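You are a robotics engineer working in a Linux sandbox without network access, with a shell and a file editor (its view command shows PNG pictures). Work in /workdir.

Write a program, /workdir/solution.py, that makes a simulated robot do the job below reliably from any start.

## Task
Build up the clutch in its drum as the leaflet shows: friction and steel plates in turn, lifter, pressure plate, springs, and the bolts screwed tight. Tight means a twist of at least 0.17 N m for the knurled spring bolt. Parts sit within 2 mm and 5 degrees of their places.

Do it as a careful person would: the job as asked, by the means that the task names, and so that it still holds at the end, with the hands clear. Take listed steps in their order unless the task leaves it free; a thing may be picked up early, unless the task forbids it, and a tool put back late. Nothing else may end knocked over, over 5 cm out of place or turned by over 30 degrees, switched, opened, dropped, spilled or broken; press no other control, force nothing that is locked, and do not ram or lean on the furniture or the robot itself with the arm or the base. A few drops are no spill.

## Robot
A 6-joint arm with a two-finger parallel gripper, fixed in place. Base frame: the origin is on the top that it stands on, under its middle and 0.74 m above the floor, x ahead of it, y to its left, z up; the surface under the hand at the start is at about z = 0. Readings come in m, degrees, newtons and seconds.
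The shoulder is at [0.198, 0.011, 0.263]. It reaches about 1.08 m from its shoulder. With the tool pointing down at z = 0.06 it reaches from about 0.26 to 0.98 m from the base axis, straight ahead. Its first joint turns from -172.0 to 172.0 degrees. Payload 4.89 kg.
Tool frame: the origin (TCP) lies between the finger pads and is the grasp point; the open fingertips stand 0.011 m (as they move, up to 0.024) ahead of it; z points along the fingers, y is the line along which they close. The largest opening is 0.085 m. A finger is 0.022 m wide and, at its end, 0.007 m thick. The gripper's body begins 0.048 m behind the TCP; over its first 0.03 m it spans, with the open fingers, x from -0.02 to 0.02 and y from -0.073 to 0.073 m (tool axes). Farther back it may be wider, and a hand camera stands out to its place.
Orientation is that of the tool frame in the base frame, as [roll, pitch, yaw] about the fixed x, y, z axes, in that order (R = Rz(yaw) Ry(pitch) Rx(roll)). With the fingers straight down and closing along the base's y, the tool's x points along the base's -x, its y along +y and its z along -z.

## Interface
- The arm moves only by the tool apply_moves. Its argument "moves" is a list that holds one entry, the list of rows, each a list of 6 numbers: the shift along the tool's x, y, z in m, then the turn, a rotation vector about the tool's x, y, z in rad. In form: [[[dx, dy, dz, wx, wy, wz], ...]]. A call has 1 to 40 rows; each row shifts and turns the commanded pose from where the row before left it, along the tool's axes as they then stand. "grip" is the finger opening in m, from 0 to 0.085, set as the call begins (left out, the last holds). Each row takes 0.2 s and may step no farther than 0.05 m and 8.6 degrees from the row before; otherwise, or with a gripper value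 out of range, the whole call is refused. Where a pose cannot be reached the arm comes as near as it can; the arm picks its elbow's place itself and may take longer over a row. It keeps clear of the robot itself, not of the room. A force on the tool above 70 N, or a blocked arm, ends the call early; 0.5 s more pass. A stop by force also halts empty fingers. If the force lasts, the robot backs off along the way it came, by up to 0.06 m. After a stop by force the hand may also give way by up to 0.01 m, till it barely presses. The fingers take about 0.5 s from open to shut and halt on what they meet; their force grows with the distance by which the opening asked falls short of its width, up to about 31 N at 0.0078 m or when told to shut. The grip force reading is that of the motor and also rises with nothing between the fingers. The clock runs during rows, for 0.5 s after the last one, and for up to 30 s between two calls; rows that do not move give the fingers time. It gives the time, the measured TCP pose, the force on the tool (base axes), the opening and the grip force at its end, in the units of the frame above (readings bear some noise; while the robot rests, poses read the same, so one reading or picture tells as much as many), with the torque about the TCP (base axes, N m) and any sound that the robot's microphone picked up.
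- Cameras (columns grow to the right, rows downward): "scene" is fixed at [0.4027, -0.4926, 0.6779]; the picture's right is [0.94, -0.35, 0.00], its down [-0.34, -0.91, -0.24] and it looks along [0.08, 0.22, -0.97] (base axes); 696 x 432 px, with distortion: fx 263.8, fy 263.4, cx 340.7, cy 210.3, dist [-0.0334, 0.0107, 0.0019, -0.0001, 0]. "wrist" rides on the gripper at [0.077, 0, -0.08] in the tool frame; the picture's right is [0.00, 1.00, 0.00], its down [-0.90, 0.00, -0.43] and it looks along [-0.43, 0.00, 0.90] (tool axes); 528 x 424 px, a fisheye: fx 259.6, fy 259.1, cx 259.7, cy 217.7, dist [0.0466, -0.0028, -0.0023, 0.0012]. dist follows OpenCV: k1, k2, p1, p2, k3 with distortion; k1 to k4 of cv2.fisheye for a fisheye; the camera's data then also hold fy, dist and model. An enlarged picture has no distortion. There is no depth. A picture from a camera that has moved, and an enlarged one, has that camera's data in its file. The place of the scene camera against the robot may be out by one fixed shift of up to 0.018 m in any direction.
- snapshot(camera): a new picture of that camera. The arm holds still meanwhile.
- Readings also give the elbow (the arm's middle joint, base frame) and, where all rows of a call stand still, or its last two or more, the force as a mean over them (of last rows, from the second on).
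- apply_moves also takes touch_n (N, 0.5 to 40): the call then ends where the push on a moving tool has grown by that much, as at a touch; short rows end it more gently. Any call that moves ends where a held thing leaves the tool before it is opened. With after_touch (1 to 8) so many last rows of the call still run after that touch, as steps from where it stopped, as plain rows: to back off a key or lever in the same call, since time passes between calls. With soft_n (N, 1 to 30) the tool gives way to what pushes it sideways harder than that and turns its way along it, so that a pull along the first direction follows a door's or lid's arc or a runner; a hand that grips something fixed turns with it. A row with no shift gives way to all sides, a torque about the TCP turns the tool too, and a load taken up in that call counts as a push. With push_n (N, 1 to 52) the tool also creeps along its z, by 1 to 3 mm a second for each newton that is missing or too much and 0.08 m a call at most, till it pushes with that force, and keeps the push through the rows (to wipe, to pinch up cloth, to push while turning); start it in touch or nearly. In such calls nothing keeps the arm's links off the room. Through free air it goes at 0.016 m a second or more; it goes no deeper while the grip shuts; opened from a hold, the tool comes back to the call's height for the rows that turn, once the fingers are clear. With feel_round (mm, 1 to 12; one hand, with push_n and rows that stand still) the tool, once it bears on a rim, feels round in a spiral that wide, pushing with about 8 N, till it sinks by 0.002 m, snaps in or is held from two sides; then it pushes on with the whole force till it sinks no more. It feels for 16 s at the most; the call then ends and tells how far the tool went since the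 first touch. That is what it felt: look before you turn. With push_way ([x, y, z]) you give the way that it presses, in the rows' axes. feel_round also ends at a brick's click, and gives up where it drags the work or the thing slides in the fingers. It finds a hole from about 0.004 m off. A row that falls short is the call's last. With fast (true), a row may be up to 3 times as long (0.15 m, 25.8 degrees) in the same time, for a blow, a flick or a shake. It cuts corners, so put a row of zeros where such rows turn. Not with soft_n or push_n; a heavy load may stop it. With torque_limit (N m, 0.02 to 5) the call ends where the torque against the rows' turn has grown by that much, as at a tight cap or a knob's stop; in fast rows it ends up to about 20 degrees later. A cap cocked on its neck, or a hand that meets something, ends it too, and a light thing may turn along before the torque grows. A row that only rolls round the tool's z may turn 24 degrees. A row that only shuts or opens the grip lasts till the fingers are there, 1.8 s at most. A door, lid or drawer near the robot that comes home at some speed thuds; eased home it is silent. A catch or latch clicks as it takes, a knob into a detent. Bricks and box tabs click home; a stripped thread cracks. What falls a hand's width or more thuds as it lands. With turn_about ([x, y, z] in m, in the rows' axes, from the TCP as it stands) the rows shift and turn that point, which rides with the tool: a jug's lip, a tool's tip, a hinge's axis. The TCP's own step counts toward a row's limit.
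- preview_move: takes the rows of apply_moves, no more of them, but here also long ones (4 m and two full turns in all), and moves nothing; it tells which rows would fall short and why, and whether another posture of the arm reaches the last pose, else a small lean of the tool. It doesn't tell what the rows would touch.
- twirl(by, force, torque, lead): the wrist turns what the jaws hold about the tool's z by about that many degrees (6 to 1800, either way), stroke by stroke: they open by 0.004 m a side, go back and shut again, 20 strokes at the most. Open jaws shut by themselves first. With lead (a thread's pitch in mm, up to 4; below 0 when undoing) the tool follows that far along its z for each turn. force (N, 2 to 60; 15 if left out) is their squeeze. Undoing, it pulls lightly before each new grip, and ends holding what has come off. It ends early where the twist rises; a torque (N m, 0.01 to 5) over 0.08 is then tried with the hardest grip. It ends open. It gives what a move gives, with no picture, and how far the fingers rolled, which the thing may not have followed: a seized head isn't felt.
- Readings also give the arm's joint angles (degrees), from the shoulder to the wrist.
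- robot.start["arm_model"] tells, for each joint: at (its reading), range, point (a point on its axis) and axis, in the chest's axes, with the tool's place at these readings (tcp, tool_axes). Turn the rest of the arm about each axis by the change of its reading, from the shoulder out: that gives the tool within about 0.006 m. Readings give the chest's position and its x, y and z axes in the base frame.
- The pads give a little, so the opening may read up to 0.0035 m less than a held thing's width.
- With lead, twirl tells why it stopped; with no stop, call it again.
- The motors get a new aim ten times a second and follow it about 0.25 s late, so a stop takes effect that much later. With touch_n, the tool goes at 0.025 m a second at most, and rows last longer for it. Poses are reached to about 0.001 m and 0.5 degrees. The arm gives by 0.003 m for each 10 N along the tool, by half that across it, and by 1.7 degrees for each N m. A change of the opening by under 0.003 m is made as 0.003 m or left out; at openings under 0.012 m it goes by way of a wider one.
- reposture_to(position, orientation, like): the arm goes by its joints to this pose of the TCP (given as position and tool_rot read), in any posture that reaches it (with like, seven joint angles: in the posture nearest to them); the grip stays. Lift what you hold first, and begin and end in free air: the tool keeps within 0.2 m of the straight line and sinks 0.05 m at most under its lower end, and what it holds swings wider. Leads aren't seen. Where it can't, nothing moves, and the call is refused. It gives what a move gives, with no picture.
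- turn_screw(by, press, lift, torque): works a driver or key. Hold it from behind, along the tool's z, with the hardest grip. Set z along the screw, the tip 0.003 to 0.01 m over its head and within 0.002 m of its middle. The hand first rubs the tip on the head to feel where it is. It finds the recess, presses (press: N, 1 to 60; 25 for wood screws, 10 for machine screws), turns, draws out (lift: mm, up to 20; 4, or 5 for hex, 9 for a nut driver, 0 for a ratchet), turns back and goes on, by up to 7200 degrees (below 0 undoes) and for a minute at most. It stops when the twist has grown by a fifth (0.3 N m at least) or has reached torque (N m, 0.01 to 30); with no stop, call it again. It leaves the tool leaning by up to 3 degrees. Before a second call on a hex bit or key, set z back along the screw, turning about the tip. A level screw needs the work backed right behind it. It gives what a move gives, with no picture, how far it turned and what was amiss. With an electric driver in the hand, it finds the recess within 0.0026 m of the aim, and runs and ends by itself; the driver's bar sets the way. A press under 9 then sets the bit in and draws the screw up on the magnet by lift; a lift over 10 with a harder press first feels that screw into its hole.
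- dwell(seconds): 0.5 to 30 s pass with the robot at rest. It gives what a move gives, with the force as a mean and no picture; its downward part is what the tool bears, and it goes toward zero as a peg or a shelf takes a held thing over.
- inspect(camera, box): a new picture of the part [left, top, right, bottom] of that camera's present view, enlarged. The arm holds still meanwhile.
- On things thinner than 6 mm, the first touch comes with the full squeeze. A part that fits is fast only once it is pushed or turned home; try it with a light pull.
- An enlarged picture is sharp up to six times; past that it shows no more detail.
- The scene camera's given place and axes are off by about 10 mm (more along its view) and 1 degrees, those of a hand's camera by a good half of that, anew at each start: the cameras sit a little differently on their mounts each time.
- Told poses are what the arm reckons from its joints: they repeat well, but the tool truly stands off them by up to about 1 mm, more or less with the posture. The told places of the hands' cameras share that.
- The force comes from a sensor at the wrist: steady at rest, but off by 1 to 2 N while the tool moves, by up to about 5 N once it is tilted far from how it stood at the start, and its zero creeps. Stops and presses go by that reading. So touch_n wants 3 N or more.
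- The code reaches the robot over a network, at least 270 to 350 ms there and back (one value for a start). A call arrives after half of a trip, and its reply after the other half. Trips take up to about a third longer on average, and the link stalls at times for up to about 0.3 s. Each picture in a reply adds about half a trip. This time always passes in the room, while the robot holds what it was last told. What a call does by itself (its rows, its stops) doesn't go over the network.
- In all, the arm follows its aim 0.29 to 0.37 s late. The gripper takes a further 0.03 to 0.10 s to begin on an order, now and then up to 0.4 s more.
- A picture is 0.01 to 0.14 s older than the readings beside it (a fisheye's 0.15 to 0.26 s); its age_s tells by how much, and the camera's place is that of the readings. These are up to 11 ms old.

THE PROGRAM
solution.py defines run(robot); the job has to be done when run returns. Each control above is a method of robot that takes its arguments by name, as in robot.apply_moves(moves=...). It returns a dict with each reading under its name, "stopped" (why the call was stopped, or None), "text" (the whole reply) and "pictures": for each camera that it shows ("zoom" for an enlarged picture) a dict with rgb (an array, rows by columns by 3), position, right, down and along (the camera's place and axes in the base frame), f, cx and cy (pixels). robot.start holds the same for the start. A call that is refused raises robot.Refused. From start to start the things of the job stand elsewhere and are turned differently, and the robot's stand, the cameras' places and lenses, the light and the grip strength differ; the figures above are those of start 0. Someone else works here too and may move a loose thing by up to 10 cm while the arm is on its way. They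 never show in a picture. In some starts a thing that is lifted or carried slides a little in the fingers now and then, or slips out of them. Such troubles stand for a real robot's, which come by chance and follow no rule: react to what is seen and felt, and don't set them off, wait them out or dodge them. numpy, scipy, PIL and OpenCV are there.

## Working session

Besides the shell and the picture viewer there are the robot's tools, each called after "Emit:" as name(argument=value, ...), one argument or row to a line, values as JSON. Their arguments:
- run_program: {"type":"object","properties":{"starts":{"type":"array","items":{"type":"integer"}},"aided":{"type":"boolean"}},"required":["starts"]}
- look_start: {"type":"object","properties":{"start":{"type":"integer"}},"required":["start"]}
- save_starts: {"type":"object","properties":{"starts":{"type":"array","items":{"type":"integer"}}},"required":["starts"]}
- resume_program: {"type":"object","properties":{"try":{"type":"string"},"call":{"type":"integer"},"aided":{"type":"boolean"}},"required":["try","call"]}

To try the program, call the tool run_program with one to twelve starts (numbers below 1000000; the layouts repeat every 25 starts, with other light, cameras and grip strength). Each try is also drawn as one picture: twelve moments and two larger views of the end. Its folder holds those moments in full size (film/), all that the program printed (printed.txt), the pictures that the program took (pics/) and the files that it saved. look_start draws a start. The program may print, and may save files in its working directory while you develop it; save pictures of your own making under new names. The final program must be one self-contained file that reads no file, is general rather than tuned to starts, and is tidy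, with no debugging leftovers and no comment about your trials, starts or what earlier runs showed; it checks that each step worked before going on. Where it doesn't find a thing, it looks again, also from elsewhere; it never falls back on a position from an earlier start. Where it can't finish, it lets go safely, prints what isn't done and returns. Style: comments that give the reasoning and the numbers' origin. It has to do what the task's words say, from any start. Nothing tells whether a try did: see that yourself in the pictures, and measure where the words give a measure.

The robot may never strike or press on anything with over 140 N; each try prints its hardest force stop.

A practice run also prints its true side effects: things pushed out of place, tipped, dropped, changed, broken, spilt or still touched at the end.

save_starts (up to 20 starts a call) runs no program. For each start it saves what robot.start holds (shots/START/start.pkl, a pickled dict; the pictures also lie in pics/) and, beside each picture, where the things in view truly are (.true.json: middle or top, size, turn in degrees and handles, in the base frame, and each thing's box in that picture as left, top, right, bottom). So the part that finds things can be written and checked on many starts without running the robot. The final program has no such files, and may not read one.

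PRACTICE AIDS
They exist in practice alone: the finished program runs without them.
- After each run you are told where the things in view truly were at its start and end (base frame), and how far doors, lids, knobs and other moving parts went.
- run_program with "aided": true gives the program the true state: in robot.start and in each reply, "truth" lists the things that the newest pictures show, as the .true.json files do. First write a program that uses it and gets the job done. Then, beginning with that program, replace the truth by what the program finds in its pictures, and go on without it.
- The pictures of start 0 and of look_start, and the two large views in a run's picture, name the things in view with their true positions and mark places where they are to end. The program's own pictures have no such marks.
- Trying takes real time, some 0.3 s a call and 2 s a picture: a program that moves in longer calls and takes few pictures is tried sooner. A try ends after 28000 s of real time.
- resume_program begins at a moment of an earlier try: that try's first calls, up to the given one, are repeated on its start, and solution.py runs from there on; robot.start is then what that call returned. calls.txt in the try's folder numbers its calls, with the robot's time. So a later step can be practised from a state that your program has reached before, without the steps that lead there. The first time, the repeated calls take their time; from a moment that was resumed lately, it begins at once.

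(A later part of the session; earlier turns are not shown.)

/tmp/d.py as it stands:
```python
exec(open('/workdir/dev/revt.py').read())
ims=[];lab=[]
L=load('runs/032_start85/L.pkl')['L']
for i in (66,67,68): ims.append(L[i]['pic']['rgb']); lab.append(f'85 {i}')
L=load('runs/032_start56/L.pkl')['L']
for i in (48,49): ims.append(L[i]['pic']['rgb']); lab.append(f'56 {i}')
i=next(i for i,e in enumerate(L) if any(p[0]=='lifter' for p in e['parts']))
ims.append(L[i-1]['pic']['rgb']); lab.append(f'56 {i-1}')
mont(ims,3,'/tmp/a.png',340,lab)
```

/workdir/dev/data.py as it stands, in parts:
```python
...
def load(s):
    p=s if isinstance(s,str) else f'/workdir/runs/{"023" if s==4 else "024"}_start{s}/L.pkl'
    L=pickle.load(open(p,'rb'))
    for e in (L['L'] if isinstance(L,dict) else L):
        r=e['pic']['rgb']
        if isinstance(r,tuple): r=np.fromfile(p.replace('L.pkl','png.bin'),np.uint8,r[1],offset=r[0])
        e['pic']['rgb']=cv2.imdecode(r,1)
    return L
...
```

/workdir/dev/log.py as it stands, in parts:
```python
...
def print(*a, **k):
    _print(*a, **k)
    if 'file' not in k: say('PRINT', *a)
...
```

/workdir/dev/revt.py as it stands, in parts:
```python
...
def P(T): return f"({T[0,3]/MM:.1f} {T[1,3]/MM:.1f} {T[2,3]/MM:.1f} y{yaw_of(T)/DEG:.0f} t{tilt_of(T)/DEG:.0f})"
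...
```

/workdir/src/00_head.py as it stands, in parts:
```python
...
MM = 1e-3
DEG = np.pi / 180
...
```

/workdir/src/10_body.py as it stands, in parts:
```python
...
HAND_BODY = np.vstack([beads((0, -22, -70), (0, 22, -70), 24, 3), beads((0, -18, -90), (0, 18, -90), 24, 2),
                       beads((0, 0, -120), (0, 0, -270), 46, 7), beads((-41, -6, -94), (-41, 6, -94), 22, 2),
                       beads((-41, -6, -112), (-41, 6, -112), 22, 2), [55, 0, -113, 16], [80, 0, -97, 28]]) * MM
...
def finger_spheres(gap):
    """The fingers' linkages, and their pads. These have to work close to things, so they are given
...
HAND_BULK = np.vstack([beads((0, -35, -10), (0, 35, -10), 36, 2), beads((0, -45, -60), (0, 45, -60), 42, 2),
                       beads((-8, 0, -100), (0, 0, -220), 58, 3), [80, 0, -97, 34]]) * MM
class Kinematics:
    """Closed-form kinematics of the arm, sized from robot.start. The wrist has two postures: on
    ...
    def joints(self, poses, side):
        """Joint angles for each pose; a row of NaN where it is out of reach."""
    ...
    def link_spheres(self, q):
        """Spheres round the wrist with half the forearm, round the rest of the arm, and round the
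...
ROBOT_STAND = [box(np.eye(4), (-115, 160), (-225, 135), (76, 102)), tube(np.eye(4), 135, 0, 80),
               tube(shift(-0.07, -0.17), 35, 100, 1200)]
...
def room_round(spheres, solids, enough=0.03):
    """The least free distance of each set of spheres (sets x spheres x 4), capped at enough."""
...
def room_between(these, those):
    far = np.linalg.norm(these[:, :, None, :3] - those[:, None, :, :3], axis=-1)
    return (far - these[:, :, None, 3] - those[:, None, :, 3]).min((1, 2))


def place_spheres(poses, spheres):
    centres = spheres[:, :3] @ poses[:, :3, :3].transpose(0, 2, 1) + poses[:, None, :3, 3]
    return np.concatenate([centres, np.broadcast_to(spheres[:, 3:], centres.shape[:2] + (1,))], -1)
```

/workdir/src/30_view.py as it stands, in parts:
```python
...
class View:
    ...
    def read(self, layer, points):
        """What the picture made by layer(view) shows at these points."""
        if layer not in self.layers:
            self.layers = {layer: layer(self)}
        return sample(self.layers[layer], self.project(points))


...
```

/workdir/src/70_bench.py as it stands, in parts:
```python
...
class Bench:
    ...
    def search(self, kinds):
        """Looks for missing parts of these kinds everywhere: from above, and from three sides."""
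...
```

View /tmp/a.png

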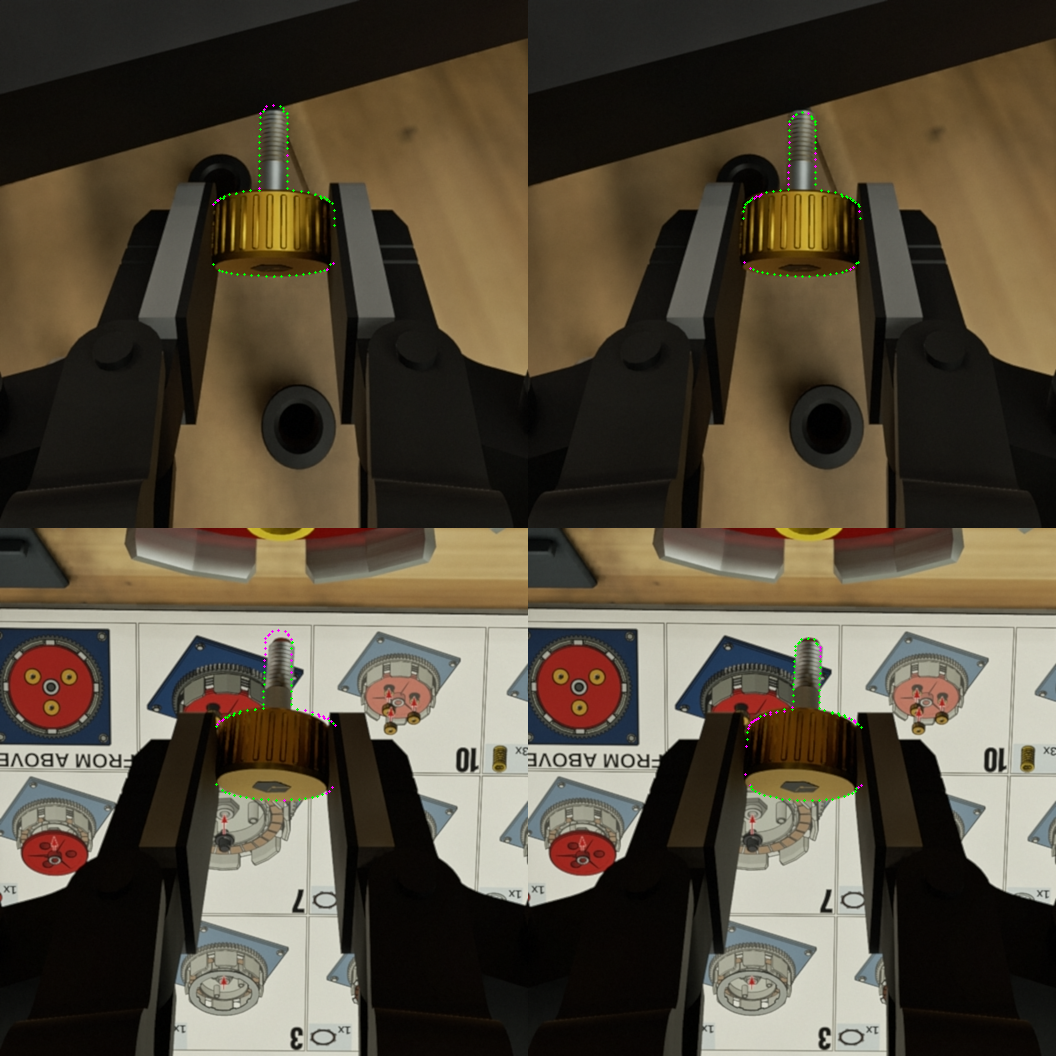

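```bash
cd /workdir; export OMP_NUM_THREADS=1; sed -i "s/e\['parts'\]/e.get('parts',[])/" /tmp/d.py; python /tmp/d.py; grep -h " hold " runs/03[12]_start*/log.txt | grep -E "hold \[0\.[0-9]+ +0\.[0-5][0-9]? *\]" | cut -c1-150 | head -20; grep -A6 "c288 p96 > take" runs/032_start85/log.txt | cut -c1-150; grep -B12 -m1 "shifted too far" runs/032_start54/log.txt | cut -c1-170;  grep -B12 -m1 "shifted too far" runs/032_start71/log.txt | cut -c1-170
```

```text
508 c198 p64     hold [0.22 0.32] [ 2.  -0.   2.1] [-6. -3. -1.] {err [-0.1 -0.2 48.7] y-35 t0} {err [ 1.1  1.5 46.6] y-35 t0} (230.1 86.5 61.6 y-124 
521 c202 p65     hold [0.3  0.44] [-5.  -0.1 -5. ] [-2. -1.  0.] {err [ 2.  -0.3 66. ] y0 t0} {err [ 5.5  3.6 70.7] y0 t0} (577.5 -130.4 115.7 y45 t2)
1195 c485 p134     hold [0.57 0.57] [ 0. -0.  0.] [-0. -0.  0.] {err [ 0.7 -1.   0.6] y30 t1} {err [ 0.7 -1.   0.5] y30 t1} (543.7 -127.0 116.5 y-60 t
699 c277 p87     hold [0.45 0.45] [-0.  0. -0.] [ 0. -0.  0.] {err [-1.7  0.1  0.5] y97 t111} {err [-1.7  0.1  0.5] y97 t111} (323.4 173.1 54.8 y3 t11
704 c279 p88     hold [0.46 0.46] [-0.2 -0.  -0.2] [-0. -0.  0.] {err [-0.5 -0.9  0.2] y139 t111} {err [-0.3 -0.7  0.3] y139 t111} (68.0 368.6 54.7 y4
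1822 c890 p135     hold [0.58 0.58] [0.2 0.  0.2] [-0.  0.  0.] {err [ 0.2  0.  -0.5] y-28 t90} {err [ 0.  -0.2 -0.4] y-28 t90} (38.0 258.8 53.6 y62 t
1829 c892 p136     hold [0.46 0.46] [-0.1  0.1 -0.1] [-0. -0.  0.] {err [-1.7  0.4  0.2] y60 t179} {err [-1.8  0.4  0.3] y60 t179} (339.2 349.4 117.3 
1894 c921 p141     hold [0.57 0.57] [ 0. -0.  0.] [ 0. -0. -0.] {err [0.1 0.1 1.5] y15 t1} {err [0.1 0.  1.5] y15 t1} (293.1 373.0 116.5 y-74 t0)
1996 c967 p145     hold [0.48 0.48] [ 0.4 -0.   0.4] [ 0.  0. -0.] {err [-1.3  0.6  1.3] y-21 t90} {err [-0.9  0.5  0.9] y-21 t90} (375.1 290.5 64.9 y
2003 c969 p146     hold [0.47 0.47] [ 0.2 -0.   0.2] [-0.  0.  0.] {err [ 0.4 -0.7  1.3] y-135 t89} {err [ 0.2 -0.9  1.2] y-135 t89} (69.2 349.1 54.2 
2052 c991 p150     hold [0.35 0.53] [-4.   0.   3.3] [ 0. -0.  0.] {err [-0.5  0.   0.1] y-134 t90} {err [ 3.2 -3.5  0.2] y-134 t90} (70.2 344.5 54.2 
2059 c993 p151     hold [0.38 0.38] [0.1 0.  0.1] [ 0. -0.  0.] {err [-0.1 -0.3 -3.6] y-30 t1} {err [-0.2 -0.4 -3.5] y-30 t1} (293.8 322.6 117.5 y61 t
2154 c1035 p158     hold [0.54 0.54] [ 0.1 -0.1  0.1] [-0. -0. -0.] {err [-1.   1.4  3.8] y-81 t90} {err [-1.1  1.4  3.6] y-81 t90} (388.5 -36.2 58.5 
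2170 c1039 p159     hold [0.49 0.49] [ 0.1 -0.   0.1] [-0.  0. -0.] {err [1.  2.2 2.6] y45 t0} {err [0.9 2.1 2.7] y45 t0} (338.9 348.1 134.2 y46 t0)
2458 c1189 p172     hold [0.59 0.59] [0. 0. 0.] [ 0.  0. -0.] {err [ 0.  -1.6  2.7] y6 t90} {err [ 0.1 -1.6  2.7] y6 t90} (89.0 328.9 56.7 y90 t90)
938 c388 p100     hold [0.52 0.52] [-0.1  0.  -0.1] [-0.  0.  0.] {err [-0.2  0.1  0.2] y45 t0} {err [-0.2  0.   0.3] y45 t0} (628.8 219.0 116.3 y-45 
1665 c708 p167     hold [0.48 0.48] [ 0.1 -0.   0.1] [ 0.  0. -0.] {err [-0.2  0.2  0.7] y-147 t3} {err [-0.1  0.2  0.6] y-147 t3} (578.9 232.2 115.6 
996 c396 p96     hold [0.53 0.53] [ 0.1 -0.1  0.1] [ 0.  0. -0.] {err [-0.1  0.3  0.3] y2 t90} {err [0.  0.1 0.4] y2 t90} (182.0 128.1 49.4 y92 t90)
930 c387 p98     hold [0.59 0.59] [ 0.1 -0.   0.1] [-0.  0.  0.] {err [-0.2 -0.1 -0.8] y30 t180} {err [-0.1 -0.1 -0.9] y30 t180} (244.9 525.9 116.1 y1
1043 c424 p103     hold [0.43 0.43] [ 0.1 -0.   0.1] [-0. -0.  0.] {err [ 0.8 -0.1 -0.2] y-60 t180} {err [ 0.8 -0.1 -0.3] y-60 t180} (245.8 472.9 115.
757 c288 p96 > take steel plate(237.5 -59.7 14.8 y17 t0){err [-0.5  0.3 -0.2] y-74 t0} Move(2.2 w77 g0.0 <2.2 lean0 cam-0.0 s-1 way0.9> <0.0 lean0 cam
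765 c290 p96    . reposture_to  [ 607.9 -131.4  413. ] F [-0.8, -0.4, -2.3] Tz -0.02 gap 85.3  
771 c292 p97     confirm 0.97 0.2 0.1
779 c296 p97    . apply_moves  [242.5 -59.7  34. ] F [0.7, -0.1, -0.2] Tz -0.01 gap 68.5  
788 c302 p97    . apply_moves  [240.2 -59.3  32.9] F [1.1, -0.4, -0.1] Tz 0.0 gap 68.5  
788 c302 p97 ! take Trouble the fingers met something on the way to a steel plate 
788 c302 p97 PRINT Setback: the fingers met something on the way to a steel plate.
476 c181 p62    . reposture_to  [586.6 202.2 182.9] F [4.1, -0.9, -2.2] Tz 0.55 gap 85.0  
480 c183 p63     confirm 0.98 0.7 0.2
489 c187 p63    . apply_moves  [229.6  84.6  34. ] F [-0.3, 0.3, 0.1] Tz 0.0 gap 68.3  
498 c193 p63    . apply_moves  [230.   85.   29.2] F [0.2, 0.1, -0.2] Tz 0.0 gap 68.3  
500 c194 p63    . apply_moves {'grip': 0.0755} [230.   85.1  29.2] F [0.1, 0.3, -0.3] Tz -0.01 gap 75.3  
502 c195 p63    . apply_moves  [230.   85.   28.1] F [0.1, 0.2, 0.1] Tz 0.0 gap 75.3  
504 c196 p63    . apply_moves {'grip': 0.085} [230.   85.   28.1] F [0.3, 0.4, 0.0] Tz -0.01 gap 85.0  
508 c197 p63    . apply_moves  [228.9  85.   73.8] F [0.4, 0.3, -0.5] Tz -0.01 gap 85.0  
508 c198 p64     hold [0.22 0.32] [ 2.  -0.   2.1] [-6. -3. -1.] {err [-0.1 -0.2 48.7] y-35 t0} {err [ 1.1  1.5 46.6] y-35 t0} (230.1 86.5 61.6 y-124 t7)
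508 c198 p64 > put (573.8 -134.9 65.0 y45 t0) Seat
516 c200 p64    . reposture_to  [461.6 201.4 183. ] F [4.9, -0.7, -1.6] Tz 0.79 gap 85.0  
521 c202 p65     hold [0.3  0.44] [-5.  -0.1 -5. ] [-2. -1.  0.] {err [ 2.  -0.3 66. ] y0 t0} {err [ 5.5  3.6 70.7] y0 t0} (577.5 -130.4 115.7 y45 t2)
521 c202 p65 ! put Trouble the steel plate has shifted too far in the fingers 
457 c183 p60    . reposture_to  [236.  536.3 182.9] F [4.0, -1.3, -1.5] Tz 0.39 gap 85.2  
462 c185 p61     confirm 0.98 0.4 0.1
471 c189 p61    . apply_moves  [ 68.9 244.1  33.8] F [0.1, -0.7, 0.2] Tz 0.01 gap 68.4  
479 c195 p61    . apply_moves  [ 69.3 244.8  29. ] F [0.2, -0.4, -1.0] Tz 0.0 gap 68.4  
481 c196 p61    . apply_moves {'grip': 0.0755} [ 69.3 244.8  29. ] F [0.2, -0.5, -1.0] Tz 0.0 gap 75.3  
483 c197 p61    . apply_moves  [ 69.3 245.   25.9] F [0.2, -0.3, -0.4] Tz 0.01 gap 75.3  
485 c198 p61    . apply_moves {'grip': 0.085} [ 69.3 245.   25.7] F [0.1, -0.2, -1.1] Tz 0.0 gap 85.5  
488 c199 p61    . apply_moves  [ 66.8 245.3  71.5] F [0.0, -0.5, -1.3] Tz -0.02 gap 85.5  
488 c200 p62     hold [0.68 0.95] [-0.9  0.8  0.2] [-1. -0.  0.] {err [-0.2  1.   0.5] y10 t0} {err [0.7 0.2 0.3] y10 t0} (67.7 244.2 63.3 y-80 t0)
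488 c200 p62 > put (450.1 310.3 64.5 y90 t0) Seat
496 c202 p62    . reposture_to  [ 41.  449.2 182.7] F [4.0, 1.6, -0.9] Tz 0.46 gap 85.2  
502 c204 p63     hold [0.31 0.42] [-3.7 -0.1 -3.2] [4. 3. 1.] {err [ 0.4  2.4 64.5] y44 t0} {err [ 0.5  6.2 67.7] y44 t0} (450.5 316.2 112.7 y89 t5)
502 c204 p63 ! put Trouble the steel plate has shifted too far in the fingers 
```

View /tmp/a.png

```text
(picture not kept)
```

```bash
cd /workdir; export OMP_NUM_THREADS=1; grep -B4 "met something" runs/032_start63/log.txt | grep -E "take spring|apply" | head -9 | cut -c1-190; grep -B3 -A3 -iE "70 N|force on the tool (exc|abo|rose)|stopped" runs/032_start63/log.txt | grep -E "stopped" | grep -v "changed by" | cut -c1-200; cat > dev/selfc.py <<'EOF'
exec(open('/workdir/dev/revt.py').read())
import glob,re
def parts(kin,T,q,gap):
    outer,upper,base=kin.link_spheres(q); bulk=place_spheres(T,HAND_BULK); hand=[place_spheres(T,g) for g in [HAND_BODY]+finger_spheres(gap)]
    return np.array([room_between(bulk,upper),room_between(bulk,base),room_between(outer[:,4:],upper[:,:13]),room_between(outer[:,4:],base),room_between(bulk[:,-1:],outer[:,:8]),room_round(outer,ROBOT_STAND,.2),room_round(hand[0],ROBOT_STAND,.2),np.min([room_round(h,ROBOT_STAND,.2) for h in hand[1:]],0)])[:,0]/MM
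if sys.argv[0].endswith('selfc.py'):
 print('hand-up hand-base wr-up wr-base cam-fore wr-stand body-stand fing-stand')
 for d in sorted(glob.glob('runs/03[12]_*')):
    E=pickle.load(open(d+'/L.pkl','rb'))['L']; kin=Kinematics(pickle.load(open(f"shots/{int(d.split('start')[1])%25}/start.pkl",'rb'))); lines=open(d+'/log.txt').read().split('\n'); seen=set()
    for k,l in enumerate(lines):
        if ' confirm ' not in l: continue
        i=int(l.split()[2][1:]); e=E[i]; j=k+1
        while 'apply_moves  [' in lines[j]: j+=1
        if "'grip': 0.07" in lines[j] or "'grip': 0.08" in lines[j]: j+=2
        if j==k+1: continue
        T=e['tool'].copy(); T[:3,3]=np.array(re.search(r'\[([^\]]*)\]',lines[j-1])[1].split(),float)*MM
        kin.limits+=np.array([-3,3])*DEG; q=kin.joints(T,np.sign(e['q'][4])); kin.limits-=np.array([-3,3])*DEG
        r=parts(kin,T[None],q,e['gap']); key=tuple((q[0]/0.1).round())
        if (r.min()<22 or 'met some' in lines[j]) and key not in seen: seen.add(key); print(d[-2:],i,'MET' if 'met some' in lines[j] else '   ',P(T),(q[0]/DEG).round().astype(int),r.round().astype(int))
EOF
python dev/selfc.py
```

```text
1074 c421 p100    . apply_moves  [183.6  43.8  36.7] F [1.1, 1.6, -0.1] Tz 0.12 gap 35.1  
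1076 c422 p100    . apply_moves  [182.7  44.2  31.3] F [0.2, 2.5, -0.1] Tz 0.18 gap 35.1  
1090 c427 p102 > take spring(169.9 44.0 8.0 y18 t90){err [-0.1 -0.   0. ] y107 t90} Move(3.3 w16 g1.8 <1.4 lean30 cam+0.5 s-1 way1.0> <0.0 lean30 cam+0.5 s1 way1.0>)
1116 c433 p103    . apply_moves  [183.3  43.5  36.4] F [0.6, 2.2, 0.4] Tz 0.15 gap 35.1  
1125 c439 p103    . apply_moves  [181.6  44.1  31.3] F [0.6, 2.0, 0.1] Tz 0.13 gap 35.1  
1140 c444 p105 > take spring(169.7 44.1 8.1 y17 t90){err [-0.3  0.1  0.1] y107 t90} Move(3.3 w16 g1.8 <1.4 lean30 cam+0.5 s-1 way1.0> <0.0 lean30 cam+0.5 s1 way1.0>)
1162 c447 p106    . apply_moves  [183.3  44.   37.4] F [0.5, 1.5, 0.1] Tz 0.11 gap 35.7  
1166 c449 p106    . apply_moves  [182.1  44.4  32.2] F [0.4, 1.6, -0.2] Tz 0.12 gap 35.7  
1180 c454 p108 > take spring(169.7 43.9 8.0 y-163 t90){err [-0.3 -0.1 -0. ] y107 t90} Move(3.3 w16 g1.8 <1.4 lean30 cam+0.5 s-1 way1.0> <0.0 lean30 cam+0.5 s1 way1.0>)
496 c181 p60    . apply_moves {'grip': 0.085} [213.2 292.4  28.2] F [1.1, 0.7, 2.9] Tz -0.04 gap 85.2 stopped in row 1: the force on the tool passed its 
889 c346 p87    . apply_moves  [315.2  51.1  91.1] F [0.6, 1.8, -0.3] Tz 0.14 gap 23.1 stopped in row 18: the force on the tool changed b 
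954 c378 p92    . apply_moves  [352.3  61.8  88. ] F [0.5, 3.4, 1.0] Tz 0.17 gap 16.8 stopped in row 11: the force on the tool changed b 
hand-up hand-base wr-up wr-base cam-fore wr-stand body-stand fing-stand
50 116     (62.7 -257.0 26.8 y135 t140) [-93  26 141 139 119 139] [196 144 100 117 141  37  24   4]
50 150     (394.0 -164.7 30.2 y-61 t128) [-22  60 147 240 132  65] [ 66 165  93  59  86  12 169 158]
52 73     (188.8 -178.5 41.6 y151 t140) [-65  21 143 130 112 151] [183 115  91 109 146 127  34  12]
52 98     (194.2 -285.5 34.7 y-17 t140) [-67  28 133 133 120 -42] [200 195 141 172  19 129  63  54]
55 93     (50.9 326.6 25.4 y137 t130) [ 91  35 125 120 123 -34] [193 211 176 226  14 200 184 163]
55 119     (97.8 151.0 28.6 y104 t120) [ 79  33 145 126 126 -43] [162  47  84 101   5 107  30   6]
62 72     (261.2 2.4 25.6 y-120 t180) [ -41   24  145  -12  -90 -101] [ 27  21  22  23 157 124  56  32]
66 104     (416.3 -141.1 30.7 y-90 t129) [-20  62 147 247 128  19] [ 60 159  83  56  45  11 164 176]
66 114     (272.8 -196.9 38.7 y22 t140) [-42  26 142 147 125 -56] [188 158  97 112   9 120 102  95]
66 119     (202.2 -173.5 30.1 y-138 t160) [ -65   26  138  -10 -109 -107] [ 71  66  64  66 142 118  22   7]
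67 128     (310.6 125.3 25.7 y119 t130) [ 37  41 150 181 139 -77] [146 128  56  56   1  50  82  64]
68 104     (64.5 190.8 25.0 y153 t130) [ 95  31 151 150 130 -45] [172  73  47  52  -3  87  37  17]
69 102     (690.0 94.6 26.3 y92 t140) [ 10  50  94 137 129 -80] [195 483 248 400  19 200 200 200]
53 82     (466.3 498.5 25.5 y100 t130) [ 51  60  65  88 125 -36] [157 518 238 534   9 200 200 200]
53 107     (114.3 187.4 26.8 y35 t140) [ 33  21 148 129  91  -1] [ 91  78  64  78  77 133  36  18]
54 63     (230.0 85.0 28.1 y-96 t180) [-18  23 147 -11 -90 -73] [ 15   7   9   9 141 127  25   3]
56 81     (216.9 124.0 25.2 y58 t180) [ -4  24 145 -11 -90 -61] [ 25  19  20  21 132 120  13   1]
58 165     (223.0 281.3 41.5 y53 t148) [ 21  17 147  12 -74 153] [ 40  26  30  17 155  95  23  92]
63 95     (182.0 129.8 25.6 y92 t130) [ 46  29 147 136 123 -33] [161  75  68  81  15 103  24  16]
63 100 MET (182.7 44.2 31.3 y-0 t150) [ -22   41  136  -31 -101  160] [ 51   4  58  81 136 130  25  23]
70 96     (296.9 98.1 25.4 y95 t130) [ 30  33 145 152 134 -54] [182 125  79  90  -7  99  88  70]
72 66     (211.1 -117.6 34.3 y164 t174) [-74  24 142 -17 -95 -65] [ 38  36  35  40 130 107  14  29]
72 76     (226.8 -232.7 24.7 y3 t180) [-82  30 129 -21 -90 -86] [111 123 105 125 149 116   9  40]
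72 121     (88.4 -543.0 27.0 y-89 t140) [-106   50  136  225   79  -13] [103 251 157 157  86   6 148 200]
85 66     (239.3 -59.6 28.2 y143 t180) [-64  22 147 -10 -90 -80] [ 11   2   4   4 146 114  21  40]
```

```bash
cd /workdir && ls && wc -l src/*.py dev/*.py && cat build.sh && cat dev/log.py
```

```text
build.sh
dev
grid.py
mont.py
pics
runs
shots
solution.py
src
start0
tab.py
   126 src/00_head.py
   256 src/10_body.py
   197 src/20_arm.py
   257 src/30_view.py
   231 src/40_fit.py
   196 src/50_things.py
   207 src/60_plan.py
   295 src/70_bench.py
   439 src/80_job.py
    43 dev/base0.py
    14 dev/calall.py
    44 dev/collect.py
    46 dev/data.py
    17 dev/depth.py
    27 dev/dims.py
    19 dev/e1.py
    12 dev/ext.py
     9 dev/hintt.py
    13 dev/holds.py
    35 dev/holdt.py
    25 dev/lay.py
     3 dev/ld.py
    31 dev/lift.py
    20 dev/locall.py
    96 dev/log.py
    28 dev/meas.py
    32 dev/meas2.py
    26 dev/meas3.py
    40 dev/meas4.py
    18 dev/meas5.py
    84 dev/mock.py
    28 dev/plant.py
    14 dev/px.py
    23 dev/revt.py
    19 dev/selfc.py
    20 dev/short.py
     9 dev/showloc.py
    13 dev/sub.py
    21 dev/t1.py
    26 dev/t2.py
     8 dev/v1.py
    20 dev/why.py
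    52 dev/xh.py
  3139 total
#!/bin/sh
cd /workdir
if [ -n "$1" ]; then cat src/*.py "$@" > solution.py; else cat src/*.py | grep -v '^ *say(' > solution.py; fi
python -c "import runpy; runpy.run_path('/workdir/solution.py')"; rm -f log.txt png.bin


# ---- practice-only logging
import pickle, time, traceback
np.set_printoptions(suppress=True, linewidth=200, legacy='1.25')
LOG, TR, LAST = [], [], {}
LF, PF = open('log.txt', 'w'), open('png.bin', 'wb')
def say(*a):
    print(round(LAST.get('t', 0)), f"c{LAST.get('n', 0)} p{len(LOG) - 1}", *a, file=LF, flush=True)
_print = print
def print(*a, **k):
    _print(*a, **k)
    if 'file' not in k: say('PRINT', *a)
def P(T):
    return None if T is None else f"({T[0,3]/MM:.1f} {T[1,3]/MM:.1f} {T[2,3]/MM:.1f} y{yaw_of(T)/DEG:.0f} t{tilt_of(T)/DEG:.0f})"
def show(v):
    if isinstance(v, np.ndarray): return P(v) if v.shape == (4, 4) else str((v / MM).round(1)) if v.shape == (3,) else f'arr{v.shape}'
    if isinstance(v, Part): return v.kind.name + P(v.pose) + truth_err(v.kind, v.pose)
    if isinstance(v, Kind): return v.name
    if isinstance(v, Move): return f"Move({v.cost:.1f} w{v.grip.width/MM:.0f} g{v.grip.cost:.1f} {show(v.pick)} {show(v.place)})"
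    if isinstance(v, Reach): return f"<{v.cost:.1f} lean{180-tilt_of(v.tool)/DEG:.0f} cam{v.tool[2,0]:+.1f} s{v.side} way{v.way[2]:.1f}>"
    if isinstance(v, (list, tuple)): return '[' + ','.join(map(show, v[:4])) + ']' if len(v) < 6 else f'[{len(v)}]'
    if isinstance(v, (float, np.floating)): return f'{v:.4g}'
    if isinstance(v, (bool, np.bool_, int, str, type(None))): return str(v)
    return type(v).__name__
def truth_err(kind, pose):
    key = {'spring': 'clutch spring'}.get(kind.name, kind.name)
    c = carry(pose, [0, 0, {'bolt': -0.0105, 'lifter': 0.001}.get(kind.name, 0)])
    T = [t for t in TR if key in t['name']]
    if not T: return ''
    t = min(T, key=lambda t: np.linalg.norm(t['centre'] - c))
    return f"{{err {((c - t['centre']) / MM).round(1)} y{t['yaw']:.0f} t{t['tilt']}}}"
def trace(cls, *names, before=False):
    for name in names:
        if not hasattr(cls, name): continue
        def make(f, name):
            def g(self, *a, **k):
                if before: say('>', name, *map(show, a))
                try: r = f(self, *a, **k)
                except Exception as e:
                    say('!', name, type(e).__name__, str(e)[:150], '' if isinstance(e, Trouble) else traceback.format_exc()); raise
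                if not before or r is not None: say(' ', name, *([] if before else map(show, a)), '->', show(r))
                return r
            return g
        setattr(cls, name, make(getattr(cls, name), name))
class Spy:
    def __init__(self, robot): self.r = robot; self.start = robot.start; self.Refused = robot.Refused
    def __getattr__(self, name):
        def call(**k):
            r = getattr(self.r, name)(**k); LAST['n'] = LAST.get('n', 0) + 1
            if 't' in r: LAST['t'] = r['t']
            if LAST.get('t', 0) > LAST.get('cap', 3000): raise SystemExit('time cap')
            if name == 'inspect':
                TR[:] = r.get('truth') or []
                p = dict(r['pictures']['zoom']); png = cv2.imencode('.png', np.asarray(p['rgb'], np.uint8))[1]; p['rgb'] = (PF.tell(), len(png)); PF.write(png.tobytes()); PF.flush()
                if len(LOG) % 20 == 19: dump()
                a = LAST['arm']; LOG.append(dict(pic=p, tool=a.pose.copy(), gap=a.gap, truth=list(TR), q=a.q, n=LAST['n']))
            elif name != 'apply_moves' or r['stopped'] or 'touch_n' in k or len(k['moves'][0]) < 6 and 'grip' in k or 'out of reach' in r['text']:
                say('   .', name, {a: b for a, b in k.items() if a in ('grip', 'by')} or '', (np.array(r['position']) / MM).round(1), 'F', r['contact_force'], 'Tz', r['ft_torque'][2], 'gap', round(r['finger_gap'] / MM, 1), (r['stopped'] or '')[:50], [x for x in r if 'out of reach' in x] or '')
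            return r
        return call
_shoot, _arm_init, _bench_init = Camera.shoot, Arm.__init__, Bench.__init__
def shoot(self, target, radius):
    v = _shoot(self, target, radius); b = LAST['bench']
    LOG[-1].update(target=np.array(target), radius=radius, fix=self.fix, by=[f.name for f in traceback.extract_stack() if f.name not in ('g',)][-4:-1], parts=[(p.kind.name, p.pose, p in b.fitted) for p in b.loose + b.fitted])
    return v
def arm_init(self, robot): _arm_init(self, robot); LAST['arm'] = self
def bench_init(self, *a): _bench_init(self, *a); LAST['bench'] = self
Camera.shoot, Arm.__init__, Bench.__init__ = shoot, arm_init, bench_init
trace(Bench, 'examine')
trace(Bench, 'find_drum', 'gather', 'find_again', 'search', before=True)
if 'Job' in globals():
    trace(Job, 'take', 'put', 'tighten', 'set_down', 'back_down', 'stand_clear', 'coax', before=True)
    trace(Job, 'plan', 'twist')
    _run = run
else:
    def _run(robot):
        arm = Arm(robot); Bench(arm, Camera(arm)).survey()
_insert = Job.insert
def insert(self, reach, seat):
    # injection for testing coax: only where INJECT lists this drum place
    if seat.kind is STEEL and seat.tries <= 2 and seat is self.seats[1] and any(np.linalg.norm(seat.pose[:2, 3] - xy) < 0.005 for xy in INJECT):
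        reach = reach._replace(tool=shift(0.001) @ reach.tool @ turn(z=14 * DEG)); say('INJECT')
    return _insert(self, reach, seat)
Job.insert = insert
INJECT = []
def run(robot):
    t0 = time.process_time()
    try: _run(Spy(robot))
    except BaseException: traceback.print_exc(); traceback.print_exc(file=LF)
    b = LAST['bench']
    print('calls', LAST['n'], 'pics', len(LOG), 't', LAST['t'], 'cpu', round(time.process_time() - t0), 'missing', [k.name for k in KINDS if b.missing(k)], 'fixtures', len(b.fixtures), 'MB', __import__('resource').getrusage(0).ru_maxrss // 1000)
    dump()
def dump():
    b = LAST['bench']
    pickle.dump(dict(L=LOG, drum=b.drum, leaflet=b.leaflet, fixtures={LOW_FIXTURES.index(f): p for f, p in b.fixtures.items()}, fix=b.camera.fix, parts=[(p.kind.name, p.pose, p in b.fitted) for p in b.loose + b.fitted]), open('L.pkl', 'wb'))
```

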